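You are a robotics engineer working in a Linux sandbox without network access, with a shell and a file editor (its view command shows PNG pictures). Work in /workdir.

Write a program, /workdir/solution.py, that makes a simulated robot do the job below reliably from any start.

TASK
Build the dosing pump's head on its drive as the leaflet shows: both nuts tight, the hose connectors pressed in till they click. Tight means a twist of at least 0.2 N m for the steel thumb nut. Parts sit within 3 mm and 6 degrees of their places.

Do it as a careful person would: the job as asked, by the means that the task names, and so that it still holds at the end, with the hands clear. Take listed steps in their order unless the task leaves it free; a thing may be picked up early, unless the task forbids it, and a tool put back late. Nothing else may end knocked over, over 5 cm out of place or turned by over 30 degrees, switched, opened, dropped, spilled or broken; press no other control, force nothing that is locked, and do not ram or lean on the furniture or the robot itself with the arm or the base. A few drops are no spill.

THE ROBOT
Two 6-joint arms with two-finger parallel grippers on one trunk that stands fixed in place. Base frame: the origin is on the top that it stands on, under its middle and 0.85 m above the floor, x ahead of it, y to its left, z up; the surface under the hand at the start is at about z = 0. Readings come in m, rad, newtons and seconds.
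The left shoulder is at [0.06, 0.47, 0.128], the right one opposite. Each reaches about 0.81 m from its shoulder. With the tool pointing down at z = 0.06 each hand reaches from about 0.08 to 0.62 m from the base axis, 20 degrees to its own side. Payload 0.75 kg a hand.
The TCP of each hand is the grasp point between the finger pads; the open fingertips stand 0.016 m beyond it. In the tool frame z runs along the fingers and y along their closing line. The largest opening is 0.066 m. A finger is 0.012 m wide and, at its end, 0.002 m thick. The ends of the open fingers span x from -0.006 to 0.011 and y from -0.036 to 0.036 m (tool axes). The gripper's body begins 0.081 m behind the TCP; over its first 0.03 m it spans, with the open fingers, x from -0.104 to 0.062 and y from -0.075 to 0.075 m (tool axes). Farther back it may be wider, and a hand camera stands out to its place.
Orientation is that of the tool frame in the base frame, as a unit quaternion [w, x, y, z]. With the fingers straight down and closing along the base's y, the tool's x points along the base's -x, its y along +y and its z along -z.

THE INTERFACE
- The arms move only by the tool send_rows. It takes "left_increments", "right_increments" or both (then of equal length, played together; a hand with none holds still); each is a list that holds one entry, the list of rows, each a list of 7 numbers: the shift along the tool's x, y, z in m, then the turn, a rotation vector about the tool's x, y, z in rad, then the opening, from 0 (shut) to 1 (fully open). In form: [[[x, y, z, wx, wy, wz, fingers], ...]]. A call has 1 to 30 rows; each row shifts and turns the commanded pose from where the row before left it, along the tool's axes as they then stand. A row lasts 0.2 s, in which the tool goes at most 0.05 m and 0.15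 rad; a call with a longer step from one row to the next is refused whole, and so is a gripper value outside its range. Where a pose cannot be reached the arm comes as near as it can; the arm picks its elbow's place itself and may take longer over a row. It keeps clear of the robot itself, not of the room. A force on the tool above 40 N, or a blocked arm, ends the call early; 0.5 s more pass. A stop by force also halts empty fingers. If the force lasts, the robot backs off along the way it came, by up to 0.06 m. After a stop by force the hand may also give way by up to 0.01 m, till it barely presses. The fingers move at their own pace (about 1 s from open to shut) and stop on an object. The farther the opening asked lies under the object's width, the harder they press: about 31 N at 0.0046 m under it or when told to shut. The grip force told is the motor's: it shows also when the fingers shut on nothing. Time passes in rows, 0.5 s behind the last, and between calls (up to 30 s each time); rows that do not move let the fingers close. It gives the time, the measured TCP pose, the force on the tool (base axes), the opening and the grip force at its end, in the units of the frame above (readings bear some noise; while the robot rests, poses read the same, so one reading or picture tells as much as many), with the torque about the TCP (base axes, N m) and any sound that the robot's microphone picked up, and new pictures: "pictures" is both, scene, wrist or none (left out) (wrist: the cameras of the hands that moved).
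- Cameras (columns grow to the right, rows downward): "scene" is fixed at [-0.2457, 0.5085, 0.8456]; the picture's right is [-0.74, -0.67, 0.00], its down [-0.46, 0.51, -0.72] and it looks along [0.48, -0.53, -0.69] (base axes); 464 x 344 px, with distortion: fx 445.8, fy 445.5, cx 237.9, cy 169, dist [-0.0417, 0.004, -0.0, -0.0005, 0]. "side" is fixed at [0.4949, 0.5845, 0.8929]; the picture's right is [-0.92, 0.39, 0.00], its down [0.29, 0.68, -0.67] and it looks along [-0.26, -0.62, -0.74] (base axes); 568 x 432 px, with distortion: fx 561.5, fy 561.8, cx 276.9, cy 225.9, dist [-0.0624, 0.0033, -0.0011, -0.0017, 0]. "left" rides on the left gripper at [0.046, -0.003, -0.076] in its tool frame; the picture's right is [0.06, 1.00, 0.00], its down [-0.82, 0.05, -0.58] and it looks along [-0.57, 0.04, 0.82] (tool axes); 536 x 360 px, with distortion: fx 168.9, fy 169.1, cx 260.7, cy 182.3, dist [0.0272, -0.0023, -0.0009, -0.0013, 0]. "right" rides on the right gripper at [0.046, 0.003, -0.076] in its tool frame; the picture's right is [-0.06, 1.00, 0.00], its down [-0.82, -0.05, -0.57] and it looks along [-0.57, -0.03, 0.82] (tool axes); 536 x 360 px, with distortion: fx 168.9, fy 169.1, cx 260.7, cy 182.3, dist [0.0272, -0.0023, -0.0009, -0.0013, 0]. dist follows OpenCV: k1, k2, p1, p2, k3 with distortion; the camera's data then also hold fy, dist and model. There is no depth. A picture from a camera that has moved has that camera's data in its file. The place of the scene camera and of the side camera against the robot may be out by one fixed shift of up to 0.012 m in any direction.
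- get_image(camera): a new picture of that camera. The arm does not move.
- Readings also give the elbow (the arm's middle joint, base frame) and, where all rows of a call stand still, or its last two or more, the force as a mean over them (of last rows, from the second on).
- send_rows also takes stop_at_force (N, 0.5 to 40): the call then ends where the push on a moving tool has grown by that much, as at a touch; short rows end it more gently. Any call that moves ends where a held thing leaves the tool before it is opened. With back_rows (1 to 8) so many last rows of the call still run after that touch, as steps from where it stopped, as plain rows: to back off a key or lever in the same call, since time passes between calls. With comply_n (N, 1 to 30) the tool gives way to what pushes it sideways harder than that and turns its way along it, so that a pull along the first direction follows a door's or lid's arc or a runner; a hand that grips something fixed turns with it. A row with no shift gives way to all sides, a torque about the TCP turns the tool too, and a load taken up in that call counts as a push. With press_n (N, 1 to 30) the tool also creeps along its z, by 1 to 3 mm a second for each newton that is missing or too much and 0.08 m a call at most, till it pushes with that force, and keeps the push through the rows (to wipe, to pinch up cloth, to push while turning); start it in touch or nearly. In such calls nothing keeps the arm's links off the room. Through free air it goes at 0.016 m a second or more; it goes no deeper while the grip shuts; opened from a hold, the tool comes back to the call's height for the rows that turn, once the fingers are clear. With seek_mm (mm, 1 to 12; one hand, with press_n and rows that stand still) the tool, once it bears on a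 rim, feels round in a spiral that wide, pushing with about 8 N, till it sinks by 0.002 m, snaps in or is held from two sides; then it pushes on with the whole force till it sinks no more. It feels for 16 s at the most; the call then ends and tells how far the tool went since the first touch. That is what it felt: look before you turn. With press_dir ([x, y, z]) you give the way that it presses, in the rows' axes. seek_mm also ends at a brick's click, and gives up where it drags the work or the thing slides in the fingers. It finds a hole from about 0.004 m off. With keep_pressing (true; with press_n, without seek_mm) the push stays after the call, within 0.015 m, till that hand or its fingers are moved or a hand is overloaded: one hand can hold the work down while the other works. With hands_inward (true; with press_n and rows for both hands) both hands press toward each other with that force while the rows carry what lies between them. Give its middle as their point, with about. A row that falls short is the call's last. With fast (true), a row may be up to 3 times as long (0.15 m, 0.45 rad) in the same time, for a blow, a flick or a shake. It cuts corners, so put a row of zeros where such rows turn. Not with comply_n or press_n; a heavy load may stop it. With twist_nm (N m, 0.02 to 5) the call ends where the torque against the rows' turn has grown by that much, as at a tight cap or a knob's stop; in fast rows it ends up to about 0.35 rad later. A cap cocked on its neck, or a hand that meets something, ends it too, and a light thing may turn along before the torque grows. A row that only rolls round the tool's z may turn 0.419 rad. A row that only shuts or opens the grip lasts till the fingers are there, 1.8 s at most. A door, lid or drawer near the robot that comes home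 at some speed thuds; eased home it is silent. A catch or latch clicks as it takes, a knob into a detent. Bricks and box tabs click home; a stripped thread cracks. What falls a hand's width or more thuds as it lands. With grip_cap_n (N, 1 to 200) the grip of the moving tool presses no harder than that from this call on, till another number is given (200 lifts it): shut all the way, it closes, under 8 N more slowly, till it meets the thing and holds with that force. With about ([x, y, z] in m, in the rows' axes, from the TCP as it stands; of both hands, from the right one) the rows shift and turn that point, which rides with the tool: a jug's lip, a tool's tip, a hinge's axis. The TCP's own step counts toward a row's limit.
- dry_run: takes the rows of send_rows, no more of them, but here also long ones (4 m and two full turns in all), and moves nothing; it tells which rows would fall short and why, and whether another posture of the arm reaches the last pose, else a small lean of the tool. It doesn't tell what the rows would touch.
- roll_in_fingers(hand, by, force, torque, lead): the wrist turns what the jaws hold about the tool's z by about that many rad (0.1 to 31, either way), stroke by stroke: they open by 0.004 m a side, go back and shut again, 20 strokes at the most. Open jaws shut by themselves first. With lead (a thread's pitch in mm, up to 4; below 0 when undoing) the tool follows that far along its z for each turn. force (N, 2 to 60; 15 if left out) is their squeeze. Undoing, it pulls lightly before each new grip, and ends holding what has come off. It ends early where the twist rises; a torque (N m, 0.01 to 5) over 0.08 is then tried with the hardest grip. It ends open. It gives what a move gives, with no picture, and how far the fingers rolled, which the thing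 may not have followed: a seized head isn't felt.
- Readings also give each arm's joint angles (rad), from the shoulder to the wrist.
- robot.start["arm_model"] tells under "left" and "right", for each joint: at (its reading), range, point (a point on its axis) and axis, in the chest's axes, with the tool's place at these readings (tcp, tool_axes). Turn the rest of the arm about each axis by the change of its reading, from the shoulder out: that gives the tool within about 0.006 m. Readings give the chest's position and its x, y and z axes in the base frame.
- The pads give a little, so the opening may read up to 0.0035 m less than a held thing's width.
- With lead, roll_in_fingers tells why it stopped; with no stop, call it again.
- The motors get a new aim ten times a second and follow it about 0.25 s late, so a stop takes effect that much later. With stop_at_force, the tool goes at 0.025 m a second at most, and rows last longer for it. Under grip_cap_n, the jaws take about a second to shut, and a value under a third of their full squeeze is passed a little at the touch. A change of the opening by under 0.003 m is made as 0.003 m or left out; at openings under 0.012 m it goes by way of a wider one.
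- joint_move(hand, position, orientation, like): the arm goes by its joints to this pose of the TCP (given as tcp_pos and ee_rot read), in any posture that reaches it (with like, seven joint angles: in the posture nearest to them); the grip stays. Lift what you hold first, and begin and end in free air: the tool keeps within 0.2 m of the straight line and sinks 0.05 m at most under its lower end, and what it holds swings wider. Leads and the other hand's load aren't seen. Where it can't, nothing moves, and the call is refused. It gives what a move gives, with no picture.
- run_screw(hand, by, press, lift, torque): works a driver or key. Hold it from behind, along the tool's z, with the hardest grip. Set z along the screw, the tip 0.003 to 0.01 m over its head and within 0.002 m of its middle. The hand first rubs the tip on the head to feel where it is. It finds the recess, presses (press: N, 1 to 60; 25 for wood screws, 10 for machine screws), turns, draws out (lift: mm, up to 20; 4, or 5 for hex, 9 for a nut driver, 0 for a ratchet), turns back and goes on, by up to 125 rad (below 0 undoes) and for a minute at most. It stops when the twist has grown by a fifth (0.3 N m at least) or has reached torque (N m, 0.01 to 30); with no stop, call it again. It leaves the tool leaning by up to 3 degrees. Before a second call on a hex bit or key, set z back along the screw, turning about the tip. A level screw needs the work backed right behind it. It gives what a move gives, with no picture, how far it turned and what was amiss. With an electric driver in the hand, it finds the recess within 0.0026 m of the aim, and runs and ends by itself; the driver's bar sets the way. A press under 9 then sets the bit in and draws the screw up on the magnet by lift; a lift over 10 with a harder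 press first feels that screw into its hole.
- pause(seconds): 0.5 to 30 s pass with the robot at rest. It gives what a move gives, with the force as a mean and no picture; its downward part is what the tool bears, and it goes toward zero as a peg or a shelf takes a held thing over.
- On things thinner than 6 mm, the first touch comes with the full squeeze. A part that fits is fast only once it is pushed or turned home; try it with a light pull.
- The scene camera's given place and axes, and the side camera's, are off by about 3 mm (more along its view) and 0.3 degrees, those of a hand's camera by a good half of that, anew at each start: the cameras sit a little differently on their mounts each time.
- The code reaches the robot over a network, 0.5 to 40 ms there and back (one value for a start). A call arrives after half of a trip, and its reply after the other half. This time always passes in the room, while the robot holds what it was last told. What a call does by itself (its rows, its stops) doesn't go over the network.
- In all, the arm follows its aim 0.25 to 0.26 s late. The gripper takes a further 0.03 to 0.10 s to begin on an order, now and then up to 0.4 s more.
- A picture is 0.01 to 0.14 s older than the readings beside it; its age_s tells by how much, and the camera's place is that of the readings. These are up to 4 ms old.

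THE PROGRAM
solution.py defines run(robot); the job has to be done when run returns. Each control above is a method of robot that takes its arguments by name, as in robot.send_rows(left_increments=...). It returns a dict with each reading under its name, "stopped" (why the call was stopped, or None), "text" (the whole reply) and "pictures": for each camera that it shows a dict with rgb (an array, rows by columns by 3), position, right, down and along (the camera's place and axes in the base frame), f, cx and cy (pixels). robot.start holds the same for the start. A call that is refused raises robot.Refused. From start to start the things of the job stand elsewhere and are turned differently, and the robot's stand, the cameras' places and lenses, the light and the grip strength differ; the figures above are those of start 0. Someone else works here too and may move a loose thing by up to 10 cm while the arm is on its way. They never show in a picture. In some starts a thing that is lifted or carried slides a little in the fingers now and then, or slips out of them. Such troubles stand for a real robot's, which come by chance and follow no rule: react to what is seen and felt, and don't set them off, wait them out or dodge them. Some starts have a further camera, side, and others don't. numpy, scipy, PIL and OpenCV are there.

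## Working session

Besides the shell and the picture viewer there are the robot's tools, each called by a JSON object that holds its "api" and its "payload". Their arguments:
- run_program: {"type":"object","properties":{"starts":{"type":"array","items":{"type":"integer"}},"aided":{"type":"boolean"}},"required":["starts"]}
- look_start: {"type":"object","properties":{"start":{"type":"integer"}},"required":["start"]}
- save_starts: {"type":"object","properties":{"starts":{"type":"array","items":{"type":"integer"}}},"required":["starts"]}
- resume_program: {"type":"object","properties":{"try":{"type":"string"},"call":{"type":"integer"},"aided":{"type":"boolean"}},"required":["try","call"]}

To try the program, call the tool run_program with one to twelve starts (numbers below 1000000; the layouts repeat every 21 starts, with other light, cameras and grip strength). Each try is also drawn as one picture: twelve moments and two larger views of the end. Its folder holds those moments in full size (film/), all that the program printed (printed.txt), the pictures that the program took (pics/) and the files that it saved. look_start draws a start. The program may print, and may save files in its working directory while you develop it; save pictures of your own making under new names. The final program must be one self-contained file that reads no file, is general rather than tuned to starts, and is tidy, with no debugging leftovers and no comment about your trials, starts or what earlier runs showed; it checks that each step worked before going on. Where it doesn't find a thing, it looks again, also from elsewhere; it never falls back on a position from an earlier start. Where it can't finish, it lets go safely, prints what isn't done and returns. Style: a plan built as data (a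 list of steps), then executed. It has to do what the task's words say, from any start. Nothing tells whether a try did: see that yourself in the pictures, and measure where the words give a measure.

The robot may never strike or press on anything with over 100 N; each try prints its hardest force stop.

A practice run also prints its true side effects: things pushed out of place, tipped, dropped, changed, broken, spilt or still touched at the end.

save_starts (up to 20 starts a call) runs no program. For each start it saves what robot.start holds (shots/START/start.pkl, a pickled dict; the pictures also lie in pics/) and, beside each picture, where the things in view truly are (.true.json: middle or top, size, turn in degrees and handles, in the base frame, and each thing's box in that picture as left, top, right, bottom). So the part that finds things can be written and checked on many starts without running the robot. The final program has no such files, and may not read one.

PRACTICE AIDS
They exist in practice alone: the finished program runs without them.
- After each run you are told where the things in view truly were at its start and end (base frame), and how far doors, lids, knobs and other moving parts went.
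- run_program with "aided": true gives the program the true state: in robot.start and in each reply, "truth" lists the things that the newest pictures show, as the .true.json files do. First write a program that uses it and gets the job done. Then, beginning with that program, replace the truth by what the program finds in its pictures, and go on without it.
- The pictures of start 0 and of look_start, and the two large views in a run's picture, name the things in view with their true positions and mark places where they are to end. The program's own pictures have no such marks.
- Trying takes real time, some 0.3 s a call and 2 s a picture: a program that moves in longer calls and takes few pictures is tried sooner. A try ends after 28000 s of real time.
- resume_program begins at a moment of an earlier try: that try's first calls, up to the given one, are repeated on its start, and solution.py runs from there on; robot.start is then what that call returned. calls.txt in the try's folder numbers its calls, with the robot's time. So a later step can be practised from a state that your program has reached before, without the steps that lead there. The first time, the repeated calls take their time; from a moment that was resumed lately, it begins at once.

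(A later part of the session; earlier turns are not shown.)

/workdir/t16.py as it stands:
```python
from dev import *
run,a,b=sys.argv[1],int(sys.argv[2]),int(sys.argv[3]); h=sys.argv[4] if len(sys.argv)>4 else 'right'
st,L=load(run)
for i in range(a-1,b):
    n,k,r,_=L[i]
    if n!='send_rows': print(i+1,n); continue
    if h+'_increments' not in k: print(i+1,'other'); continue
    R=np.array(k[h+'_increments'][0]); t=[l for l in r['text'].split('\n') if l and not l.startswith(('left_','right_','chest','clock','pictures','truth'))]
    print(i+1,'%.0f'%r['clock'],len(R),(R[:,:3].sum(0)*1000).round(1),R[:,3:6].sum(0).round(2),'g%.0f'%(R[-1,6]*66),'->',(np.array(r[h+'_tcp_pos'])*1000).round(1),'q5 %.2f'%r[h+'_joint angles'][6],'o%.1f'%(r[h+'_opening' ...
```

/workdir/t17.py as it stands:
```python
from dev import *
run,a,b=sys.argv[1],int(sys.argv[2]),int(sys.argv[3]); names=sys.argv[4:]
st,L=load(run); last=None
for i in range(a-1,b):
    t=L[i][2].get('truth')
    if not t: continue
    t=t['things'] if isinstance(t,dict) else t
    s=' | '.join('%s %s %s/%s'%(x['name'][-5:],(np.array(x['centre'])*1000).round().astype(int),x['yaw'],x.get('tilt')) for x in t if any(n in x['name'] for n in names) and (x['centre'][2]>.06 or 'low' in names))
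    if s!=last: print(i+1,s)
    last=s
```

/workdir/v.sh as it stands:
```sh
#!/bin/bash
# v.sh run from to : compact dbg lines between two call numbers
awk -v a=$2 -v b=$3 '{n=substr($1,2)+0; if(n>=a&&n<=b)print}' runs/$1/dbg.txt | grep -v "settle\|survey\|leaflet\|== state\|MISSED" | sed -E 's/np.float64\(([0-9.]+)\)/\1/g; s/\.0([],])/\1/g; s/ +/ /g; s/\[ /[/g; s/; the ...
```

```bash
cd /workdir && sed -n 298,345p s/70_job.py; grep -n "stroke\|wring\|centre" runs/031_start50/dbg.txt | sed -E 's/np.float64\(([0-9.]+)\)/\1/g; s/ +/ /g' | cut -c1-170 | head -70
```

```text
        if first:
            load.hold = inverse(view.tool) @ fit.T
        part.T = fit.T

    # Moving

    def travel(self, arm, goal, opening=None, then=None):
        """Takes the tool to the goal through free air, with the other arm out of the way."""
        self.park(*(other for other in self.arms.values() if other is not arm))
        self._travel(arm, goal, opening, then)

    def _travel(self, arm, goal, opening=None, then=None):
        q = arm.solve(goal, margin=.03)
        if q is None:
            raise Failed('a pose is out of reach')
        held = self.load.part if self.load and self.load.arm is arm else None
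        load = apply(self.load.hold, held.shape.skin) if held else np.zeros((0, 3))
        path = plan_travel(arm, q, opening or arm.opening, self.bodies(held), load)
        arm.follow(path + ([] if then is None else arm.line(then, 15, q)), opening)

    def park(self, *arms):
        for arm in arms:
            goal = self.calibration.base @ PARKED[arm.hand]
            if length((goal - arm.tool)[:3, 3]) > 40:
                self._travel(arm, goal)

    def tool_for(self, goal):
        """The pose of the tool that gives the held part the goal pose; a round part may stay turned as it is."""
        part = self.load.part
        if part.kind in ROUND:
            goal = pose(goal[:3, 3], swing(part.T[:3, 2], goal[:3, 2]) @ part.T[:3, :3])
        return goal @ inverse(part.T) @ self.load.arm.tool

    def take(self, part, transfer):
        """Grips the part. Returns False, with empty fingers, if it turns out to lie otherwise."""
        arm, handle, expected = transfer.arm, transfer.handle, part.T
        grip = part.T @ transfer.grip
        self.travel(arm, shifted(grip, -APPROACH * grip[:3, 2]), handle.opening)
        view = self.look(arm)
        if not self.refit(part, view, 4):
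            self.refuted.append(Part(part.kind, part.T))
            self.search_near(part, view)
            return False
        if part.kind in ROUND:
            part.T = pose(part.place, swing(expected[:3, 2], part.T[:3, 2]) @ expected[:3, :3])
        change = twist_to(expected, part.T)
        if length(change[:3]) > 8 or length(change[3:]) > 15 * DEG:
            return False
183:[247 278] centre 0.69 holder 0.75/179 [0.5 0.6 0.2] 0.5 [ 1.1 1.8 -11.4]
184:[249 279] centre 0.74 holder 0.68/184 [0. 0.1 0. ] 0.2 [-2.1 0.7 -1. ]
185:[251 280] centre 0.74 holder 0.72/180 [0.1 0.1 0.1] 0.3 [0.5 0.1 0.9]
186:[254 286] stroke 0 2.85 24.4 [0.0, -0.03, 0.01] [0.7, 1.2, -0.4] False
187:[258 291] centre 0.72 holder 0.67/191 [-0. 0.1 0.1] 0.2 [-1.2 0.6 0.2]
188:[260 292] centre 0.71 holder 0.71/181 [0.1 0. 0.1] 0.2 [1.3 0.1 0.3]
189:[262 293] centre 0.74 holder 0.75/177 [0.2 0.1 0.1] 0.3 [-0.9 -0.9 -2.1]
190:[264 294] centre 0.74 holder 0.70/178 [0.1 0.1 0.1] 0.2 [-0.2 -1.1 1.5]
191:[267 301] stroke 1 2.85 24.2 [-0.07, 0.26, 0.05] [1.5, 1.7, -0.2] False
192:[272 307] centre 0.73 holder 0.69/191 [0.1 0. 0.1] 0.2 [ 0.8 -1.2 -4.7]
193:[274 308] centre 0.73 holder 0.73/180 [0.6 0.1 0.1] 0.4 [0.9 1.8 1.3]
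194:[276 309] centre 0.73 holder 0.76/179 [0.5 0.2 0.1] 0.4 [ 0.4 -1.1 0.4]
195:[279 315] stroke 2 2.85 24.2 [-0.05, 0.25, 0.01] [2.3, 0.8, 1.1] False
196:[283 321] centre 0.74 holder 0.73/181 [0.1 0.1 0.1] 0.2 [ 0.6 -1.9 0.7]
197:[285 322] centre 0.74 holder 0.73/177 [0.2 0.1 0. ] 0.2 [1.5 2.5 1.2]
198:[287 323] centre 0.74 holder 0.77/179 [0.2 0.1 0.1] 0.3 [-0.7 -0.9 0.8]
199:[290 329] stroke 3 2.84 24.4 [0.17, 0.22, 0.03] [0.8, -1.5, 0.0] False
200:[294 334] centre 0.73 holder 0.76/177 [0.4 0.1 0.1] 0.3 [ 0.4 -2.1 1.2]
201:[296 335] centre 0.75 holder 0.72/182 [-0.1 0. 0. ] 0.2 [ 1.3 -0.4 0.5]
202:[298 336] centre 0.74 holder 0.75/175 [0.4 0.1 0.2] 0.3 [ 0.1 0.1 -0.4]
203:[301 342] stroke 4 2.84 24.6 [-0.26, -0.08, 0.04] [1.7, 1.2, 2.1] False
204:[305 348] centre 0.72 holder 0.77/177 [0.5 0.1 0.2] 0.3 [-0.3 0. -0.3]
205:[308 354] stroke 5 2.84 24.8 [0.07, 0.08, 0.06] [2.0, 1.7, 0.7] False
206:[312 359] centre 0.74 holder 0.75/175 [0.5 0.1 0.1] 0.3 [0.4 0.4 0.4]
208:[315 366] stroke 6 1.17 24.2 [0.14, -0.19, -0.18] [-1.5, -0.9, 0.8] True
209:[319 369] centre 0.76 holder 0.66/169 [ 0.1 -0. 0.1] -0.0 [ 1. -1.3 -1.3]
210:[321 370] centre 0.75 holder 0.65/176 [0.1 0. 0. ] -0.1 [-1.3 -0.5 -4.6]
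211:[323 371] centre 0.75 holder 0.65/171 [0.1 0. 0. ] -0.0 [-0.2 -0.8 -2.6]
212:[325 372] centre 0.75 holder 0.66/170 [0.1 0. 0.1] -0.1 [0.3 0. 0.2]
213:[330 379] wring 0.22 0.35 0.35 0.05
214:[330 379] stroke 7 1.46 24.2 [-0.03, -0.12, 0.35] [1.2, 0.3, -1.9] True
215:[334 381] centre 0.75 holder 0.63/146 [-0.1 0.3 0.1] 0.3 [ 1.9 -0.4 1.2]
216:[336 382] centre 0.75 holder 0.67/145 [-0. 0.4 0.1] 0.3 [-1.4 2.1 -1.3]
217:[338 383] centre 0.73 holder 0.65/148 [-0.1 0.5 0.2] 0.3 [ 1.7 -1.3 -0.9]
218:[340 384] centre 0.74 holder 0.64/144 [-0. 0.4 0.1] 0.2 [-1.1 1.6 1.3]
219:[347 392] wring 0.32 0.2 0.22 0.03
220:[347 392] stroke 8 1.79 23.5 [-0.21, 0.17, 0.22] [2.9, 4.5, 2.7] True
221:[352 396] centre 0.65 holder 0.63/140 [-0.1 0.2 0. ] 0.2 [-1. 0.1 0.5]
222:[357 402] wring 0.18 0.37 0.38 0.04
223:[357 402] stroke 9 2.11 24.4 [0.11, 0.04, 0.38] [-0.4, -0.6, 0.5] True
256:[423 458] centre 0.79 holder 0.79/183 [0.2 0.4 0.2] 0.3 [ -0.7 0.8 -13.7]
257:[425 459] centre 0.79 holder 0.79/188 [0.2 0.2 0.1] 0.2 [0.7 0.1 2. ]
258:[427 460] centre 0.79 holder 0.79/186 [0.1 0.4 0.2] 0.2 [-0.6 -0. -0.2]
259:[430 466] stroke 0 2.84 24.2 [0.16, -0.02, 0.08] [0.5, -1.3, -2.3] False
260:[434 471] centre 0.8 holder 0.79/188 [0.2 0.2 0.1] 0.3 [-0.8 -0. 1.4]
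261:[437 478] stroke 1 2.85 24.2 [0.36, -0.11, 0.06] [-3.2, -5.3, 0.0] False
262:[441 483] centre 0.79 holder 0.78/185 [0.2 0.1 0.2] 0.3 [-0.7 0.6 2. ]
263:[443 484] centre 0.78 holder 0.78/187 [0.2 0.2 0.2] 0.2 [1.7 0.6 1.3]
264:[445 485] centre 0.79 holder 0.79/181 [0.1 0.2 0.2] 0.2 [-1.5 1.5 -0.1]
265:[447 486] centre 0.79 holder 0.77/191 [0.1 0.4 0.2] 0.3 [ 0.2 -0.4 -0.1]
266:[450 492] stroke 2 2.85 24.2 [0.06, 0.08, 0.04] [0.2, -0.6, -0.2] False
267:[454 497] centre 0.78 holder 0.78/190 [0.1 0.1 0.2] 0.3 [ 1.4 -0.4 0.1]
268:[456 498] centre 0.79 holder 0.77/189 [0.1 0.1 0.2] 0.3 [ 0.9 -0.1 -0.1]
269:[459 504] stroke 3 2.85 24.6 [0.2, 0.05, 0.07] [0.0, -2.9, 0.2] False
270:[463 510] centre 0.78 holder 0.77/183 [0.1 0.3 0.1] 0.3 [ 0.8 0.1 -0.4]
271:[466 515] stroke 4 2.85 24.6 [0.09, -0.3, 0.05] [0.2, -0.6, 0.2] False
272:[470 521] centre 0.77 holder 0.77/185 [0.1 0.3 0.1] 0.3 [ 1.2 -0.6 -0.3]
273:[472 522] centre 0.8 holder 0.78/187 [0.1 0.2 0.2] 0.3 [ 0.4 -0.8 -0.4]
274:[475 528] stroke 5 2.85 24.8 [-0.09, -0.05, 0.03] [2.3, 0.8, 0.0] False
275:[479 533] centre 0.77 holder 0.76/186 [0.1 0.3 0.2] 0.3 [ 2.1 -1.4 0.1]
276:[481 534] centre 0.8 holder 0.79/184 [0.2 0.1 0.1] 0.3 [-1.4 0.9 0. ]
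277:[483 535] centre 0.78 holder 0.78/190 [0. 0.2 0.1] 0.3 [ 1.3 -0.8 -0.2]
278:[485 536] centre 0.79 holder 0.77/184 [0.1 0.2 0.2] 0.3 [ 0.6 0.5 -0.2]
280:[488 543] stroke 6 1.0 24.8 [-0.25, 0.14, -0.23] [-0.2, -0.2, 0.2] True
281:[492 546] centre 0.73 holder 0.78/284 [-0. 0.2 0.1] 0.2 [-1.2 0.1 -1.3]
282:[497 553] wring 0.19 0.21 0.26 0.03
283:[497 553] stroke 7 1.33 24.2 [-0.13, 0.04, 0.26] [0.0, -0.9, -0.5] True
284:[501 556] centre 0.8 holder 0.79/185 [-0. 0. -0.] 0.1 [-0.9 0.1 -4.4]
285:[503 557] centre 0.83 holder 0.83/188 [-0.1 0.1 0. ] 0.2 [ 1. -1.1 -4.5]
286:[505 558] centre 0.8 holder 0.79/182 [-0. 0. 0.] 0.2 [-0.4 -0.2 -1.1]
```

```bash
cd /workdir && python3 t16.py 031_start50 246 335 | grep -v get_image | sed -E 's/ +/ /g; s/\[ /[/g' | cut -c1-175
```

```text
246 278 2 [-0.2 -0.3 4. ] [0. -0. -0.] g42 -> [323.4 -130.6 149.5] q5 -2.85 o42.3 F [1.2, 1.4, 3.2] T [-0.19, 0.25, -0.02] right joints allow a turn about the tool's z of: [5.
248 279 3 [1.8 0.8 11.5] [0.01 -0. -0. ] g42 -> [325.5 -129.6 139.2] q5 -2.86 o42.3 F [0.6, 0.5, 3.9] T [-0.27, 0.06, -0.04] right joints allow a turn about the tool's z of: [
250 280 2 [-1.8 -3.2 -9.7] [0. 0.03 0.01] g42 -> [323.1 -129. 137.1] q5 -2.86 o42.3 F [6.9, 8.8, 1.9] T [-0.19, 0.2, 0.0] right joints allow a turn about the tool's z of: [5.7
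252 281 1 [0. 0. 0.] [0. 0. 0.] g0 -> [323.4 -129.3 137.1] q5 -2.86 o24.6 F [6.4, 8.6, 0.1] T [-0.31, 0.01, -0.04] right joints allow a turn about the tool's z of: [5.76, -0.1
253 282 1 [0.4 0.6 6.4] [-0. -0.02 -0. ] g0 -> [323.4 -129.3 137.1] q5 -2.86 o24.4 F [2.7, 3.5, 4.7] T [-0.31, 0.18, -0.03] right joints allow a turn about the tool's z of: [5
254 286 17 [0. 0. 0.] [0. 0. 5.71] g0 -> [323.6 -129.4 136.1] q5 2.85 o24.4 F [0.7, 1.2, -0.4] T [0.0, -0.03, 0.01] right joints allow a turn about the tool's z of: [0.175, -5
255 287 1 [0.5 1.5 -2.2] [-0. 0.01 -0. ] g0 -> [323.6 -129.4 136.1] q5 2.85 o24.4 F [-1.7, -3.0, -0.2] T [0.28, -0.28, 0.02] right joints allow a turn about the tool's z of: [
256 288 1 [0. 0. 0.] [0. 0. 0.] g42 -> [324.4 -129.6 136.3] q5 2.84 o42.3 F [-0.3, -1.1, -2.5] T [0.06, -0.14, 0.03] right joints allow a turn about the tool's z of: [0.175, -
257 291 17 [0. 0. 0.] [0. 0. -5.69] g42 -> [324.5 -129.4 137.7] q5 -2.84 o42.3 F [3.4, 3.6, 1.1] T [-0.19, 0.22, -0.03] right joints allow a turn about the tool's z of: [5.76,
259 292 2 [-2.3 -2.1 -5.5] [-0.01 0.01 -0.02] g42 -> [322.3 -129.1 137.8] q5 -2.85 o42.3 F [3.6, 4.3, -1.9] T [0.25, -0.07, 0.02] right joints allow a turn about the tool's z 
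261 293 2 [5.7 1.5 -1.5] [0.02 0.01 0.01] g42 -> [324.4 -127.8 140.2] q5 -2.85 o42.3 F [-1.8, -3.3, -2.8] T [-0.28, 0.09, 0.01] right joints allow a turn about the tool's z of
263 294 2 [-6.1 -1.7 14.4] [-0.02 -0.04 -0.02] g42 -> [323.8 -127.4 136.7] q5 -2.86 o42.3 F [0.4, -0.1, 2.9] T [0.09, 0.06, 0.03] right joints allow a turn about the tool's z 
265 296 1 [0. 0. 0.] [0. 0. 0.] g0 -> [323.3 -129.1 134.5] q5 -2.86 o24.2 F [-1.1, -2.8, 1.7] T [0.15, 0.0, -0.01] right joints allow a turn about the tool's z of: [5.76, -0.1
266 296 1 [0.7 0.8 -3.7] [0.01 0.01 0.01] g0 -> [323.3 -129.1 134.5] q5 -2.86 o24.2 F [0.1, -0.8, -0.8] T [0.13, -0.02, 0.01] right joints allow a turn about the tool's z of: 
267 301 17 [0. 0. 0.] [0. 0. 5.71] g0 -> [323.7 -129.4 133.5] q5 2.85 o24.2 F [1.5, 1.7, -0.2] T [-0.07, 0.26, 0.05] right joints allow a turn about the tool's z of: [0.175, -
268 301 1 [0.6 0.9 -1.7] [0. 0.01 0. ] g0 -> [323.7 -129.4 133.6] q5 2.85 o24.2 F [-2.5, -3.8, -6.0] T [0.29, -0.11, 0.04] right joints allow a turn about the tool's z of: [0.
269 302 1 [0. 0. 0.] [0. 0. 0.] g42 -> [323.5 -129. 133.6] q5 2.85 o42.1 F [0.9, 1.8, -1.0] T [-0.26, 0.09, -0.05] right joints allow a turn about the tool's z of: [0.175, -5.
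270 303 2 [0.9 0.6 -11.9] [-0.01 0.02 0. ] g42 -> [323.4 -128.1 141.5] q5 2.85 o42.1 F [4.5, 6.6, -0.7] T [-0.26, 0.1, -0.04] right joints allow a turn about the tool's z of: 
271 307 17 [0. 0. 0.] [0. 0. -5.7] g42 -> [322.9 -127.9 142.6] q5 -2.85 o42.1 F [1.2, 2.7, -3.2] T [-0.06, -0.07, 0.02] right joints allow a turn about the tool's z of: [5.76,
273 308 2 [-2.8 3. 17.4] [-0.01 -0.03 -0. ] g42 -> [323.7 -130.6 136.6] q5 -2.85 o42.1 F [0.5, 1.8, 4.0] T [-0.2, 0.2, -0.06] right joints allow a turn about the tool's z of: 
275 309 2 [3.4 -4.1 -5.8] [0. 0.01 -0.01] g42 -> [324. -127.5 137.8] q5 -2.86 o42.1 F [-5.9, -8.2, -2.3] T [0.26, -0.12, -0.03] right joints allow a turn about the tool's z of
277 310 1 [0. 0. 0.] [0. 0. 0.] g0 -> [324.2 -128.8 138.2] q5 -2.86 o24.2 F [-3.9, -7.1, 0.7] T [0.2, -0.11, 0.02] right joints allow a turn about the tool's z of: [5.934, -0.
278 311 1 [-2. 0.9 0.4] [0. -0. 0.01] g0 -> [324.2 -128.8 138.2] q5 -2.86 o24.2 F [2.3, 2.7, 4.3] T [-0.13, 0.21, -0.07] right joints allow a turn about the tool's z of: [5.76
279 315 17 [0. 0. 0.] [0. 0. 5.71] g0 -> [323.8 -128.9 137.2] q5 2.85 o24.2 F [2.3, 0.8, 1.1] T [-0.05, 0.25, 0.01] right joints allow a turn about the tool's z of: [0.175, -5
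280 316 1 [0.8 0. -2.1] [-0. 0.01 -0. ] g0 -> [323.8 -128.9 137.2] q5 2.85 o24.2 F [-3.2, -6.1, -5.5] T [0.32, -0.09, 0.08] right joints allow a turn about the tool's z of: [0
281 317 1 [0. 0. 0.] [0. 0. 0.] g42 -> [323.5 -127.1 137.4] q5 2.85 o42.1 F [-2.1, -2.9, -1.2] T [0.21, -0.1, 0.01] right joints allow a turn about the tool's z of: [0.175, -5
282 321 17 [0. 0. 0.] [0. 0. -5.71] g42 -> [323. -126.9 137.4] q5 -2.85 o42.1 F [0.3, 0.5, -1.5] T [0.21, -0.12, 0.03] right joints allow a turn about the tool's z of: [5.76, 
284 322 2 [-2.8 4.6 -3.3] [-0.01 0. 0. ] g42 -> [322.7 -131.7 136.8] q5 -2.85 o42.1 F [5.4, 7.9, 0.7] T [-0.03, 0.14, 0.02] right joints allow a turn about the tool's z of: [5
286 323 2 [5.5 -3.3 4.8] [0.01 -0.01 0.01] g42 -> [324.5 -127.8 137.2] q5 -2.85 o42.1 F [-5.3, -8.0, -2.6] T [0.05, -0.13, 0.02] right joints allow a turn about the tool's z o
288 324 1 [0. 0. 0.] [0. 0. 0.] g0 -> [324.7 -127.9 137.2] q5 -2.85 o24.4 F [-4.6, -7.5, 0.6] T [0.21, -0.17, 0.04] right joints allow a turn about the tool's z of: [5.76, -0.
289 325 1 [-2.4 -0.7 0.5] [-0. -0. -0.01] g0 -> [324.7 -127.9 137.2] q5 -2.85 o24.4 F [2.4, 2.1, 4.5] T [-0.13, 0.25, -0.11] right joints allow a turn about the tool's z of: [
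290 329 17 [0. 0. 0.] [0. 0. 5.7] g0 -> [324.2 -127.7 136.7] q5 2.84 o24.4 F [0.8, -1.5, 0.0] T [0.17, 0.22, 0.03] right joints allow a turn about the tool's z of: [0.175, -5.
291 329 1 [1.2 -0.6 -1.9] [-0. 0.01 -0.01] g0 -> [324.2 -127.7 136.7] q5 2.84 o24.4 F [-0.1, 0.0, -2.8] T [0.23, 0.0, -0.03] right joints allow a turn about the tool's z of: [
292 330 1 [0. 0. 0.] [0. 0. 0.] g42 -> [323.4 -127. 136.7] q5 2.84 o42.3 F [-2.5, -3.9, -2.8] T [0.22, -0.13, 0.04] right joints allow a turn about the tool's z of: [0.175, -5
293 334 17 [0. 0. 0.] [0. 0. -5.69] g42 -> [323.7 -126.8 137. ] q5 -2.85 o42.3 F [-0.8, -1.8, -1.8] T [0.12, 0.02, -0.04] right joints allow a turn about the tool's z of: [5.7
295 335 2 [-3.5 3.9 -3.9] [-0. -0. -0.] g42 -> [322.6 -128.6 137.5] q5 -2.86 o42.3 F [4.3, 6.7, -0.4] T [0.29, -0.09, 0.0] right joints allow a turn about the tool's z of: [5.
297 336 2 [4.5 -0.8 0.7] [0. 0. 0.01] g42 -> [324. -129. 138.4] q5 -2.86 o42.3 F [-2.4, -2.8, -2.7] T [0.05, -0.16, 0.04] right joints allow a turn about the tool's z of: [5.7
299 337 1 [0. 0. 0.] [0. 0. 0.] g0 -> [324.1 -129.1 139.1] q5 -2.86 o24.6 F [-2.8, -4.0, 0.2] T [0.13, -0.37, 0.06] right joints allow a turn about the tool's z of: [5.76, -0.
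300 338 1 [-2.6 -0.9 4.6] [-0. -0.01 -0.01] g0 -> [324.1 -129.1 139.1] q5 -2.86 o24.6 F [2.3, 3.7, 4.7] T [-0.27, 0.17, 0.01] right joints allow a turn about the tool's z of: 
301 342 17 [0. 0. 0.] [0. 0. 5.71] g0 -> [323.8 -128.9 138.3] q5 2.84 o24.6 F [1.7, 1.2, 2.1] T [-0.26, -0.08, 0.04] right joints allow a turn about the tool's z of: [0.175, -
302 343 1 [0.8 0.3 -2. ] [-0.01 0.01 -0.02] g0 -> [323.8 -128.9 138.3] q5 2.84 o24.6 F [2.1, 4.0, 4.9] T [-0.24, 0.32, -0.03] right joints allow a turn about the tool's z of: 
303 344 1 [0. 0. 0.] [0. 0. 0.] g42 -> [324.9 -128.4 138.3] q5 2.84 o41.6 F [4.4, 4.9, 2.7] T [-0.18, 0.21, -0.02] right joints allow a turn about the tool's z of: [0.175, -5.
304 348 17 [0. 0. 0.] [0. 0. -5.69] g42 -> [324.6 -128.8 138.5] q5 -2.85 o41.6 F [-1.4, -3.8, -1.0] T [0.09, -0.04, 0.02] right joints allow a turn about the tool's z of: [5.7
306 349 1 [0. 0. 0.] [0. 0. 0.] g0 -> [324.5 -128.6 138.5] q5 -2.85 o24.8 F [-3.4, -4.6, -0.2] T [0.27, -0.1, 0.02] right joints allow a turn about the tool's z of: [5.76, -0.
307 350 1 [-1.8 0. 3.2] [-0. -0.01 0. ] g0 -> [324.5 -128.6 138.5] q5 -2.85 o24.8 F [2.6, 2.3, 3.0] T [-0.08, 0.04, -0.01] right joints allow a turn about the tool's z of: [5.
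308 354 17 [0. 0. 0.] [0. 0. 5.71] g0 -> [324.1 -128.4 137.5] q5 2.84 o24.8 F [2.0, 1.7, 0.7] T [0.07, 0.08, 0.06] right joints allow a turn about the tool's z of: [0.175, -5.
309 354 1 [0.9 0.8 -2.8] [-0. 0.01 -0.01] g0 -> [324.1 -128.4 137.6] q5 2.84 o24.8 F [2.0, 0.6, 0.3] T [0.14, 0.07, 0.03] right joints allow a turn about the tool's z of: [0.1
310 355 1 [0. 0. 0.] [0. 0. 0.] g42 -> [324.1 -128.5 137.6] q5 2.84 o41.9 F [0.2, 0.0, -1.2] T [0.17, -0.09, -0.01] right joints allow a turn about the tool's z of: [0.175, -5
311 359 17 [0. 0. 0.] [0. 0. -5.69] g42 -> [324.1 -129.1 137.6] q5 -2.85 o41.9 F [0.3, -0.1, 0.2] T [0.15, -0.07, 0.0] right joints allow a turn about the tool's z of: [5.76, 
313 360 1 [0. 0. 0.] [0. 0. 0.] g0 -> [324. -129. 137.7] q5 -2.85 o24.8 F [0.7, -1.0, -0.2] T [0.1, 0.04, 0.0] right joints allow a turn about the tool's z of: [5.76, -0.1
314 361 1 [-1.9 0.3 3.2] [-0. -0.01 0. ] g0 -> [323.9 -129. 137.6] q5 -2.85 o24.8 F [2.6, 4.9, 3.8] T [-0.24, 0.03, -0.04] right joints allow a turn about the tool's z of: [5.
315 366 30 [0. 0. 0.] [0. 0. 5.7] g0 -> [321.8 -128.5 137.1] q5 1.17 o24.2 F [-1.5, -0.9, 0.8] T [0.14, -0.19, -0.18] right joints allow a turn about the tool's z of: [1.92, -
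316 367 1 [-1.6 1.6 -9.4] [-0.02 -0.01 0. ] g0 -> [321.8 -128.6 137.1] q5 1.17 o24.2 F [-2.1, -1.8, -10.4] T [0.2, -0.3, -0.18] right joints allow a turn about the tool's z of
317 368 1 [0. 0. 0.] [0. 0. 0.] g42 -> [322.6 -127.7 138.9] q5 1.15 o42.1 F [-0.1, 0.6, -4.7] T [0.16, -0.12, -0.01] right joints allow a turn about the tool's z of: [1.92, -4
318 369 3 [0. 0. 0.] [0. 0. -0.01] g42 -> [322.6 -127.6 139.2] q5 1.14 o42.1 F [2.1, 3.9, -2.3] T [-0.09, 0.11, -0.02] right joints allow a turn about the tool's z of: [1.92, 
320 370 2 [-2.5 -3.3 -1.3] [-0.01 -0.01 0.01] g42 -> [324.8 -128.5 142.5] q5 1.14 o42.1 F [7.5, 9.0, 1.6] T [-0.18, 0.2, -0.01] right joints allow a turn about the tool's z of
322 371 2 [5.6 1.5 13.3] [0.02 0.02 -0. ] g42 -> [323.8 -128.1 140.2] q5 1.14 o42.1 F [0.5, 1.6, 4.4] T [-0.28, 0.07, 0.0] right joints allow a turn about the tool's z of: [1.
324 372 2 [-1. -1. 1.7] [0.01 -0.01 0. ] g42 -> [323.1 -128.8 137.6] q5 1.15 o42.1 F [1.0, -0.1, 4.5] T [-0.12, 0.2, 0.01] right joints allow a turn about the tool's z of: [1.
326 373 1 [0. 0. 0.] [0. 0. 0.] g0 -> [323.4 -128.9 136.8] q5 1.15 o24.2 F [-0.2, -1.2, 4.6] T [0.04, 0.16, 0.0] right joints allow a turn about the tool's z of: [1.92, -4.1
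327 374 1 [-1. -0.3 -4.1] [-0.01 0. 0. ] g0 -> [323.4 -128.9 136.8] q5 1.15 o24.2 F [-2.3, -3.4, -2.6] T [0.15, -0.28, 0.05] right joints allow a turn about the tool's z of: [
328 376 6 [0. 0. 0.] [0. 0. 0.14] g0 -> [323.2 -128.8 136.7] q5 1.26 o24.2 F [5.3, 6.9, 4.6] T [-0.4, 0.08, 0.22] right joints allow a turn about the tool's z of: [1.745, -4.
329 377 5 [0. 0. 0.] [0. 0. 0.11] g0 -> [323. -128.7 136.7] q5 1.36 o24.2 F [0.3, -0.5, -1.3] T [0.03, -0.14, 0.35] right joints allow a turn about the tool's z of: [1.571, -4
330 379 5 [0. 0. 0.] [0. 0. 0.1] g0 -> [322.6 -128.7 136.5] q5 1.46 o24.2 F [1.2, 0.3, -1.9] T [-0.03, -0.12, 0.35] right joints allow a turn about the tool's z of: [1.396, -4
331 379 1 [0.4 1.1 -3.2] [-0.01 0. -0.04] g0 -> [322.6 -128.7 136.4] q5 1.46 o24.4 F [6.4, 8.3, 3.1] T [-0.44, 0.3, -0.02] right joints allow a turn about the tool's z of: [1.
332 380 1 [0. 0. 0.] [0. 0. 0.] g42 -> [321.8 -128. 136.3] q5 1.46 o42.3 F [0.3, 2.5, -1.1] T [0.06, -0.13, -0.01] right joints allow a turn about the tool's z of: [1.571, -4.
333 381 3 [0. 0. 0.] [0. 0. 0.] g42 -> [321.7 -128.2 136.4] q5 1.46 o42.3 F [-0.7, -0.7, -2.6] T [0.15, -0.21, -0.01] right joints allow a turn about the tool's z of: [1.571, 
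335 382 2 [-4.5 1.1 1.6] [0.01 -0.01 -0.01] g42 -> [325. -130.8 139.1] q5 1.46 o42.3 F [-5.7, -7.4, -2.4] T [0.31, -0.11, -0.03] right joints allow a turn about the tool's z o
```

```bash
cd /workdir && sed -n 150,297p s/20_shape.py
```

```text
PORTS = [(-52.0, -46.0), (-52.0, 46.0)]
PINS = [(20.5, 0.0), (0.0, 20.5), (-20.5, 0.0), (0.0, -20.5)]


def ground(place):
    """The height of the board or the table there."""
    return BOARD_TOP * ((place[:2] > BOARD_LOW).all() and (place[:2] < BOARD_HIGH).all())


def board_shape():
    """The kit's board with its white line."""
    s = Shape()
    s.border(rectangle(120, 305, x=-20), BOARD_TOP, Z, None, 'stripe', [24, 60], trim=6, outward=1e-3)
    s.box((*BOARD_LOW, -10), (*BOARD_HIGH, BOARD_TOP))
    return s


def block_shape():
    """The small block on the board in whose holes a connector can stand."""
    s = Shape()
    s.border(rectangle(12.3, 34.2, x=-95, y=-257.4), BLOCK_TOP, Z, 'bright', 'bright', [5, 12], trim=4)
    for hole in BLOCK_HOLES:
        s.spot((*hole, BLOCK_TOP), 3.7, Z, 'dark', 14)
    s.box((-107.3, -291.6, 0), (-82.7, -223.2, BLOCK_TOP - .3))
    return s


def drive_shape():
    s = Shape()
    s.border(rectangle(69.2, 74.3, x=-5.3), 69.2, Z, 'bright', None, [20], trim=8)
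    for stud in STUDS:
        s.barrel(stud, (74, 2.7), (110, 2.7), 'dark', 8)
        s.post(stud, 2.8, DRIVE_TOP, STUD_TOP)
    s.box((*DRIVE_LOW, 0), (*DRIVE_HIGH, 69))
    s.post((0, 0), 6.5, DRIVE_TOP, SHAFT_TOP)
    return s


def wheel_shape(colour, pins):
    """The rotor (with pins) or the disc (with holes for them); the origin is the plate's middle."""
    s = Shape()
    s.rim((0, 0, 4.4), 28, Z, colour, 'bright', 48)
    s.rim((0, 0, -4.4), 28, -Z, colour, None, 48)
    s.border(rectangle(5.3, 5.3), 4.4, Z, None, 'not ' + colour, [4], trim=1.2, outward=1e-3)
    s.post((0, 0), 28, -4.4, 4.4)
    for pin in PINS:
        if pins:
            s.barrel(pin, (9, 2.7), (24, 2.7), 'any', 6)
            s.post(pin, 2.7, 4, 29)
        else:
            s.spot((*pin, 4.4), 3.25, Z, 'not ' + colour, 10)
    return s


def roller_shape():
    """The origin is its middle."""
    s = Shape()
    for face in (Z, -Z):
        s.rim(8.5 * face, 8, face, 'any', 'any', 24)
        s.spot(8.5 * face, 3, face, 'dark', 14)
    s.barrel((0, 0), (-6.5, 8), (6.5, 8), 'any', 5)
    s.post((0, 0), 8, -8.5, 8.5)
    return s


def nut_shape():
    """The origin is its middle; the knurled head is on top and the collar below."""
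    s = Shape()
    s.rim((0, 0, 8), 12.6, Z, 'any', 'any', 28)
    s.rim((0, 0, -4), 12.6, -Z, 'any', 'any', 28)
    s.barrel((0, 0), (-3, 12.6), (7, 12.6), 'any', 5)
    s.rim((0, 0, -8), 6, -Z, 'any', 'any', 14)
    s.barrel((0, 0), (-7.5, 6), (-4.5, 6), 'any', 2)
    for face in (Z, -Z):
        s.spot(8 * face, 2.9, face, 'dark', 12)
    s.post((0, 0), 12.6, -4, 8)
    s.post((0, 0), 6, -8, -3)
    return s


def cassette_shape():
    """The origin lies in its underside, on the shaft's axis."""
    s = Shape()
    for side, stud, port in zip((-1, 1), STUDS, PORTS):
        s.spot((*stud, 39), 2.9, Z, 'dark', 12)
        s.spot((*port, 39), 9.16, Z, 'bright', 24)
        s.spot((*port, 39), 3.5, Z, 'dark', 12)
        s.line((-60, side * 33.45, 39), (0, side * 33.45, 39), Z, -side * Y, 'any', 'bright', 12)
        s.line((-60, side * 62.2, 39), (44, side * 62.2, 39), Z, side * Y, 'any', 'bright', 16)
        s.line((-66, side * 36, 39), (-66, side * 57, 39), Z, -X, 'any', 'bright', 5)
        s.line((50, side * 20, 39), (50, side * 56, 39), Z, X, 'any', 'bright', 7)
        s.box((-66, side * 33.5, 0), (50, side * 62, 39))
        s.box((24, side * 24, 0), (50, side * 34, 39))
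    s.rim((0, 0, 39), 33.45, Z, 'any', 'bright', 16, arc=(-np.pi / 2, np.pi / 2), outward=-1)
    s.border(rectangle(6, 16, x=44), 58.5, Z, 'any', 'bright', [3, 8], trim=2)
    s.box((33.5, -34, 0), (50, 34, 39))
    s.box((38, -16, 39), (50, 16, 58.5))
    return s


def cover_shape():
    """The origin is the middle of its underside."""
    s = Shape()
    for z, face in ((0, -Z), (6, Z)):
        s.border(rectangle(34, 62), z, face, 'any', None, [10, 20], trim=6)
    for stud in STUDS:
        s.spot((*stud, 6), 2.9, Z, 'any', 12)
    s.rim((0, 0, 25.5), 9.1, Z, 'blue', None, 24)
    s.rim((0, 0, 12.5), 9.1, -Z, 'blue', None, 12)
    s.barrel((0, 0), (14, 9.1), (24, 9.1), 'blue', 6)
    s.box((-34, -62, 0), (34, 62, 6))
    s.post((0, 0), 9.1, 12, 25.5)
    return s


def connector_shape():
    """The origin is its middle; the plug points down and the barb up, and the collar lies between them."""
    s = Shape()
    s.rim((0, 0, -18.15), 2.45, -Z, 'green', None, 8)
    s.barrel((0, 0), (-16, 3.45), (-9.5, 3.45), 'green', 4)
    s.rim((0, 0, -8.3), 6.8, -Z, 'green', None, 20)
    s.barrel((0, 0), (-7, 6.8), (3, 6.8), 'green', 7)
    s.rim((0, 0, 4.4), 6.8, Z, 'green', None, 20)
    s.barrel((0, 0), (5, 2.25), (8, 2.25), 'green', 2)
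    s.barrel((0, 0), (10, 3.5), (17, 2), 'green', 5)
    s.rim((0, 0, 18.15), 1.4, Z, 'green', None, 6)
    for radius, low, high in ((3.45, -17.5, -8), (6.8, -8.3, 4.4), (2.1, 4, 17.5), (2.7, 9.5, 12.5)):
        s.post((0, 0), radius, low, high)
    return s


def finger_shape():
    """The outline of the open fingers' ends as the hand's camera sees it, in the tool frame."""
    s = Shape()
    lines = [((-4, 34.56, 16), (-12.5, 35.98, -18), (0, -1, 0), 20),
             ((8.14, 37, 17), (12.97, 48.5, -8), (1, 1, 0), 20),
             ((-2, 33.73, 18.3), (3, 33.87, 18.8), (0, -1, 0), 4)]
    for (a, b, out, count), mirror in product(lines, ([1, 1, 1], [1, -1, 1])):
        a, b, out = np.multiply([a, b, out], mirror)
        s.line(a, b, unit([46, 0, -76] - a), 1e-3 * out, None, 'dark', count)
    return s


BOARD, BLOCK, DRIVE, FINGERS = board_shape(), block_shape(), drive_shape(), finger_shape()
STATION = Group([(shape, np.eye(4)) for shape in (BOARD, BLOCK, DRIVE)])
SHAPES = {'rotor': wheel_shape('blue', pins=True), 'disc': wheel_shape('red', pins=False),
          'roller': roller_shape(), 'nut': nut_shape(),
          'cassette': cassette_shape(), 'cover': cover_shape(), 'connector': connector_shape()}
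```

```bash
cd /workdir && ./v.sh 031_start61 255 420 170 | head -90
```

```text
[255 253] load 0.72 fit 0.75/38 [0.1 0.1 -0. ] [-0. -0.3 -0. ] at [-95.4 137.5 45. ] TRUE-est [1.4 0.5 1. ] tilt 0/1
[257 256] load 0.87 h0.88/146 fit 0.79/38 [0.2 0. -0.1] [-0. 0.2 0. ] at [1.3 -50.5 143.6] TRUE-est [-1.3 -0.5 -0.6] tilt 1/0
[259 258] load 0.86 h0.88/147 fit 0.83/38 [0.1 0. -0.1] [0. -0. 0.] at [-1.8 -47.8 140.5] TRUE-est [-1.2 -0.2 -0.5] tilt 0/0
[261 259] load 0.87 h0.88/148 fit 0.81/38 [0.1 0.1 -0. ] [-0.1 -0. -0. ] at [0.4 -49.4 138.3] TRUE-est [-0.4 -0.6 -0.3] tilt 0/0
[263 260] load 0.85 h0.87/141 fit 0.79/38 [0. -0. -0.] [0.2 0.1 0. ] at [0.7 -48.7 129.1] TRUE-est [-0.7 -1.3 -0.1] tilt 0/1
[263 260] tap (0, 0) sunk 4.88 off [0.7 0.3] [-0.1, -1.1, 5.9]
[265 261] load 0.85 h0.87/141 fit 0.75/38 [0.1 0. -0. ] [0. 0.1 0. ] at [0.3 -48.8 129.2] TRUE-est [-1.3 -1.2 -0.2] tilt 0/0
[268 264] on seat nut 0.74/55@127.5 0.85/55@129.1 0.83/55@130.1 0.86/55@131.6 [0.1 -49.3 131.6] 0.14
[268 264] ** setback: the nut does not sit in its place
[302 300] drive h0.79/692
[302 300] on seat nut 0.89/123@129.0 0.91/120@129.5 0.91/120@129.6 0.89/120@129.8 [-0.1 -49.1 129.5] 0.43
[302 300] on seat connector 0.06/103@29.4 0.08/104@32.2 0.06/103@35.3 [-94.9 -235.3 29.4] 0.06
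[302 300] on seat connector 0.01/101@28.5 0.09/103@33.4 0.13/102@36.3 [-95.2 -279.7 36.3] 0.12
[302 300] found 0.0 connector 0.96@[-134, -61, 15]/90 0.95@[-50, -254, 15]/90
[302 300] found 0.0 nut 0.64@[-45, -378, 8]/0
[302 300] found 70.0 nut 0.42@[-28, 20, 83]/90
[302 300] found 79.8 nut 0.43@[-70, 48, 88]/0
[302 300] found 105.6 nut 0.41@[2, -30, 118]/90
[302 300] found 109.0 nut
[302 300] found 115.0 nut
[302 300] found 20.0 nut
[304 336] centre 0.78 h0.76/176 [-0.1 0.2 -11. ]
[306 338] centre 0.77 h0.75/170 [0.4 1. 0.9]
[309 343] stroke 0 2.85 24.4 [-0.08, 0.24, 0.06] [0.3, 0.3, 0.3] False
[314 350] centre 0.59 h0.74/185 [-2.5 -5.3 -4.9]
[316 351] centre 0.54 h0.71/171 [-0.3 0.8 1. ]
[319 357] stroke 1 2.84 24.8 [-0.01, 0.31, 0.03] [-0.3, -2.3, 1.6] False
[324 364] centre 0.51 h0.39/184 [-0.9 -4.6 -0.8]
[326 364] centre 0.47 h0.34/168 [-0.9 1. 1.6]
[328 366] centre 0.5 h0.33/170 [0. 0.1 0.6]
[331 372] stroke 2 2.85 24.4 [-0.22, 0.23, 0.1] [4.1, 3.5, 2.2] False
[335 377] centre 0.5 h0.35/179 [-0.4 -1.3 1.5]
[337 378] centre 0.49 h0.33/173 [1.3 -0.3 -0.2]
[339 379] centre 0.49 h0.34/176 [1.6 -1.4 -0.5]
[341 380] centre 0.49 h0.34/173 [-0.1 -0.1 0.4]
[344 386] stroke 3 2.85 24.1 [0.08, -0.01, 0.08] [1.2, -0.5, 0.5] False
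[348 392] centre 0.48 h0.33/175 [0.8 -0.3 0.1]
[351 397] stroke 4 2.86 24.1 [0.36, -0.02, 0.02] [1.6, 0.3, -0.1] False
[355 403] centre 0.47 h0.35/177 [3.4 -0.3 1. ]
[357 404] centre 0.47 h0.34/176 [2. -0.7 -0.5]
[359 405] centre 0.5 h0.35/179 [-0.6 -2.3 -0.8]
[361 406] centre 0.47 h0.29/171 [0.2 1.7 0.6]
[366 413] stroke 5 2.85 24.4 [0.3, -0.08, 0.04] [1.5, -1.1, 0.5] False
[370 418] centre 0.49 h0.31/173 [0.9 -0.2 1. ]
[373 425] !! stopped in row 22 (right hand): the torque grew by the amount asked
[373 425] stroke 6 1.43 24.4 [0.14, -0.23, -0.13] [-2.6, -1.5, 0.1] True
[377 428] centre 0.55 h0.33/141 [-0.4 2. 0.8]
[379 429] centre 0.62 h0.37/135 [0.9 -0.9 -2.6]
[381 430] centre 0.58 h0.34/142 [-1.2 -0. -2.5]
[383 431] centre 0.62 h0.35/134 [1.6 0.6 1. ]
[390 439] wring 0.31 0.36 0.1 0.01
[390 439] stroke 7 1.76 24.4 [0.12, -0.03, 0.1] [-4.4, -4.2, 0.7] True
[394 442] centre 0.47 h0.39/138 [1.6 -1.2 0.1]
[396 443] centre 0.48 h0.37/138 [-2.3 -1.7 -2.5]
[398 444] centre 0.48 h0.35/137 [-0.7 0.7 0.1]
[403 451] wring 0.09 0.21 0.31 0.04
[403 451] stroke 8 2.1 24.1 [0.09, -0.14, 0.31] [-0.7, -1.9, 1.1] True
[407 453] centre 0.45 h0.36/146 [0.7 -1. -0.7]
[411 458] wring 0.16 0.15 0.03
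[411 458] stroke 9 2.34 22.8 [0.03, -0.06, 0.15] [0.5, 1, 0.7] True
[416 462] centre 0.47 h0.40/128 [-1.7 0.5 0.4]
[418 463] centre 0.43 h0.36/132 [1.1 -0.4 -0.4]
```

```bash
cd /workdir && python3 t16.py 031_start61 303 322 | grep -v get_image | sed -E 's/ +/ /g; s/\[ /[/g; s/right joints.*//' | cut -c1-175; python3 t17.py 031_start61 300 330 drive low | head -20
```

```text
303 336 30 [7.8 -88.1 12.1] [0.22 0.01 -3.47] g42 -> [316.8 -147. 147.8] q5 -2.84 o41.9 F [0.4, -0.1, 2.6] T [-0.12, 0.17, -0.05] 
305 338 4 [0.1 -0.4 11.2] [0. 0.01 0. ] g42 -> [316.2 -147.7 136.5] q5 -2.85 o41.9 F [0.8, 2.4, 2.8] T [-0.27, 0.12, 0.06] 
307 339 1 [0. 0. 0.] [0. 0. 0.] g0 -> [316.2 -147.6 134.5] q5 -2.85 o24.4 F [-0.8, -1.4, 1.8] T [0.2, -0.07, -0.02] 
308 339 1 [0.2 0.5 -3.6] [-0. 0. 0.] g0 -> [316. -147.7 134.6] q5 -2.85 o24.4 F [1.5, 2.1, 0.0] T [0.03, 0.03, 0.03] 
309 343 17 [0. 0. 0.] [0. 0. 5.7] g0 -> [316.4 -148.8 133.7] q5 2.85 o24.4 F [0.3, 0.3, 0.3] T [-0.08, 0.24, 0.06] 
310 344 1 [-0.1 -0.1 -1.7] [0. -0. -0.01] g0 -> [316.4 -148.8 133.7] q5 2.85 o24.4 F [-1.0, -1.2, -8.4] T [0.28, -0.16, -0.01] 
311 345 1 [0. 0. 0.] [0. 0. 0.] g42 -> [315.8 -149.4 134.2] q5 2.85 o42.6 F [-3.0, -1.4, -3.5] T [0.22, -0.16, -0.02] 
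312 346 2 [6.2 -2. -10.4] [-0.01 0.04 -0.01] g42 -> [317.3 -145.7 138.2] q5 2.85 o42.6 F [1.0, 2.5, -4.1] T [-0.26, 0.11, -0.01] 
313 350 17 [0. 0. 0.] [0. 0. -5.7] g42 -> [318.8 -142.4 141.7] q5 -2.84 o42.6 F [4.9, 5.9, 0.0] T [-0.2, 0.16, 0.0] 
315 351 2 [-6.4 6.5 6.7] [-0.01 -0.03 0.04] g42 -> [316.4 -148.5 136.1] q5 -2.83 o42.6 F [6.4, 7.4, 0.1] T [0.12, -0.02, -0.02] 
317 352 1 [0. 0. 0.] [0. 0. 0.] g0 -> [315.1 -148.8 136.1] q5 -2.82 o24.8 F [6.6, 8.3, -0.2] T [-0.23, 0.11, 0.01] 
318 353 1 [1.9 -0.9 4.5] [-0.01 -0. -0.01] g0 -> [315.1 -148.8 136.1] q5 -2.82 o24.8 F [-1.8, -1.2, 2.1] T [-0.11, 0.11, 0.01] 
319 357 17 [0. 0. 0.] [0. 0. 5.68] g0 -> [316.1 -150.8 135.4] q5 2.84 o24.8 F [-0.3, -2.3, 1.6] T [-0.01, 0.31, 0.03] 
320 358 1 [-0.4 1.1 -2.2] [-0. 0. -0.01] g0 -> [316.2 -150.8 135.4] q5 2.84 o24.8 F [-4.3, -4.8, -0.4] T [0.25, 0.03, 0.02] 
321 359 1 [0. 0. 0.] [0. 0. 0.] g42 -> [316.7 -150.6 135.3] q5 2.84 o41.9 F [-0.9, -0.5, -0.3] T [-0.13, 0.26, 0.01] 
322 360 2 [7.1 -3.2 1. ] [0. 0.01 -0.01] g42 -> [317.2 -144.9 138.3] q5 2.84 o41.9 F [-4.5, -6.8, -1.5] T [-0.22, 0.08, 0.04] 
300 drive [314 -94  67] -90.0/0
309 drive [315 -96  67] -91.0/0
319 drive [316 -97  67] -93.0/0
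```

```bash
cd /workdir && cat s/65_find.py | sed -n 1,60p; grep -n "def find_drive" -A16 s/65_find.py; cat t32.py; grep -n "== state" runs/031_start61/dbg.txt runs/031_start50/dbg.txt | cut -c1-100
```

```text
# ------------------------------------------------------------------------------------ search

def peaks(score, size, count):
    """Rows and columns of the highest local maxima."""
    rows, columns = np.nonzero((score == maximum_filter(score, size)) & (score > 0))
    order = np.argsort(-score[rows, columns])[:count]
    return rows[order], columns[order]


def find_station(picture):
    """The station's pose in the base frame, from a fixed camera: its drive is a bright square on a dark board."""
    view = View(picture, stated_pose(picture))
    grid = np.stack(np.meshgrid(np.arange(0, 700, 5.), np.arange(-500, 500, 5.), [DRIVE_TOP]), -1)[:, :, 0]
    light = view.colours(view.project(grid))[..., :3].mean(2)
    rows, columns = peaks(cv2.blur(light, (27, 27)) - cv2.blur(light, (55, 55)), 15, 6)
    fits = [fit_shape(STATION, pose((x + 5, y, 0), turn(yaw * Z)), [view], spread([20, 20, 4], [.004, .004, .1]),
                      (12, 8, 5, 3, 2))
            for x, y, _ in grid[rows, columns] for yaw in (0, -.12, .12)]
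    return max(fits, key=lambda fit: fit.score * min(fit.count, 120))


def find_drive(head, views):
    """The move that takes the drive, with what is on it, to wherever it has been pushed on the board; or None."""
    def merit(fit):
        return fit.score ** 2 * fit.count

    def fitted(starts, play, reaches):
        return [fit_shape(head, T, views, spread([play, play, .3], [.002, .002, .01 * play]), reaches) for T in starts]

    starts = product(range(-100, 101, 25), range(-100, 101, 25), range(-45, 46, 15))
    fits = fitted((pose((x, y, 0), turn(yaw * DEG * Z)) for x, y, yaw in starts), 15, (13, 6))
    fit = max(fitted((fit.T for fit in sorted(fits, key=merit)[-10:]), 10, (9, 6, 4, 2)), key=merit)
    return fit.T if fit.score > SEEN else None


def find_leaflet(views):
    """The pose of the leaflet, which leans back behind the board."""
    fits = [fit_shape(LEAFLET, pose((x, y, 0), LEANING_BACK), views, spread([20, 20, 2], [.01, .03, .04]), (12, 8, 5, 3))
            for x, y in product(range(115, 240, 30), range(-40, 160, 40))]
    return max(fits, key=lambda fit: fit.score ** 2 * fit.count)


@dataclass(frozen=True)
class Rest:
    """A way in which a kind of part can lie."""
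    tilt: float         # of its axis, in degrees
    height: float       # of its origin over what it lies on
    yaws: range         # that look different, in degrees

    def axes(self, yaw):
        return turn(yaw * DEG * Z) @ turn(self.tilt * DEG * Y)


RESTS = {'cassette': [Rest(0, 0, range(0, 360, 5))],
         'cover': [Rest(0, 0, range(0, 180, 6))],
         'rotor': [Rest(0, 4.4, range(0, 90, 15))],
         'disc': [Rest(0, 4.4, range(0, 90, 15))],
         'connector': [Rest(90, 6.8, range(0, 360, 15))],
24:def find_drive(head, views):
25-    """The move that takes the drive, with what is on it, to wherever it has been pushed on the board; or None."""
26-    def merit(fit):
27-        return fit.score ** 2 * fit.count
28-
29-    def fitted(starts, play, reaches):
30-        return [fit_shape(head, T, views, spread([play, play, .3], [.002, .002, .01 * play]), reaches) for T in starts]
31-
32-    starts = product(range(-100, 101, 25), range(-100, 101, 25), range(-45, 46, 15))
33-    fits = fitted((pose((x, y, 0), turn(yaw * DEG * Z)) for x, y, yaw in starts), 15, (13, 6))
34-    fit = max(fitted((fit.T for fit in sorted(fits, key=merit)[-10:]), 10, (9, 6, 4, 2)), key=merit)
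35-    return fit.T if fit.score > SEEN else None
36-
37-
38-def find_leaflet(views):
39-    """The pose of the leaflet, which leans back behind the board."""
40-    fits = [fit_shape(LEAFLET, pose((x, y, 0), LEANING_BACK), views, spread([20, 20, 2], [.01, .03, .04]), (12, 8, 5, 3))
from off import *
for a,b in ((294,326),(235,266)):
    job=state('029_start74',6); st,L=load('029_start74')
    shots=[shot_at(L,i+1)[0] for i in range(a,b) if L[i][0]=='get_image']
    step=job.to_do[0]; job.loose=[]; maybe=SHAPES[step.kind],job.home(step)
    for hand in HANDS: job.calibration.settle([s for s in shots if s.hand==hand],job.landmarks)
    views=[job.calibration.locate(s,job.landmarks,[maybe],learn=False) for s in shots]; print([round(v.score,2) for v in views]); print(job.follow_drive(views,maybe))
    job.review(step,views); print(job.done[-1].name)
    job.drive=pose((40,-60,0),turn(.3*Z))
    t=time.time(); f=find_drive(job.head,nearest(views,np.eye(4),5)); print(f if f is None else twist_to(np.eye(4),f@job.drive),time.time()-t)
runs/031_start61/dbg.txt:17:[33 32] == state 0 call 33 cpu 27
runs/031_start61/dbg.txt:35:[55 79] == state 1 call 55 cpu 29
runs/031_start61/dbg.txt:54:[79 100] == state 2 call 79 cpu 31
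runs/031_start61/dbg.txt:70:[99 120] == state 3 call 99 cpu 34
runs/031_start61/dbg.txt:89:[123 141] == state 4 call 123 cpu 36
runs/031_start61/dbg.txt:109:[147 163] == state 5 call 147 cpu 38
runs/031_start61/dbg.txt:129:[171 184] == state 6 call 171 cpu 40
runs/031_start61/dbg.txt:150:[196 209] == state 7 call 196 cpu 42
runs/031_start61/dbg.txt:167:[244 242] == state 8 call 244 cpu 47
runs/031_start61/dbg.txt:202:[302 300] == state 9 call 302 cpu 117
runs/031_start61/dbg.txt:268:[508 591] == state 9 call 508 cpu 249
runs/031_start61/dbg.txt:286:[550 666] == state 10 call 550 cpu 250
runs/031_start61/dbg.txt:303:[585 688] == state 11 call 585 cpu 253
runs/031_start61/dbg.txt:343:[691 816] == state 12 call 691 cpu 255
runs/031_start61/dbg.txt:377:[962 898] == state 12 call 962 cpu 310
runs/031_start50/dbg.txt:17:[33 32] == state 0 call 33 cpu 28
runs/031_start50/dbg.txt:36:[57 81] == state 1 call 57 cpu 31
runs/031_start50/dbg.txt:55:[81 103] == state 2 call 81 cpu 33
runs/031_start50/dbg.txt:72:[103 122] == state 3 call 103 cpu 35
runs/031_start50/dbg.txt:91:[127 143] == state 4 call 127 cpu 37
runs/031_start50/dbg.txt:113:[151 171] == state 5 call 151 cpu 41
runs/031_start50/dbg.txt:132:[175 192] == state 6 call 175 cpu 43
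runs/031_start50/dbg.txt:148:[203 222] == state 7 call 203 cpu 46
runs/031_start50/dbg.txt:167:[225 246] == state 8 call 225 cpu 49
runs/031_start50/dbg.txt:182:[244 270] == state 9 call 244 cpu 53
runs/031_start50/dbg.txt:226:[360 405] == state 10 call 360 cpu 56
runs/031_start50/dbg.txt:255:[421 452] == state 11 call 421 cpu 64
runs/031_start50/dbg.txt:300:[537 589] == state 12 call 537 cpu 67
runs/031_start50/dbg.txt:338:[946 651] == state 13 call 946 cpu 83
runs/031_start50/dbg.txt:387:[1382 746] == state 14 call 1382 cpu 104
```

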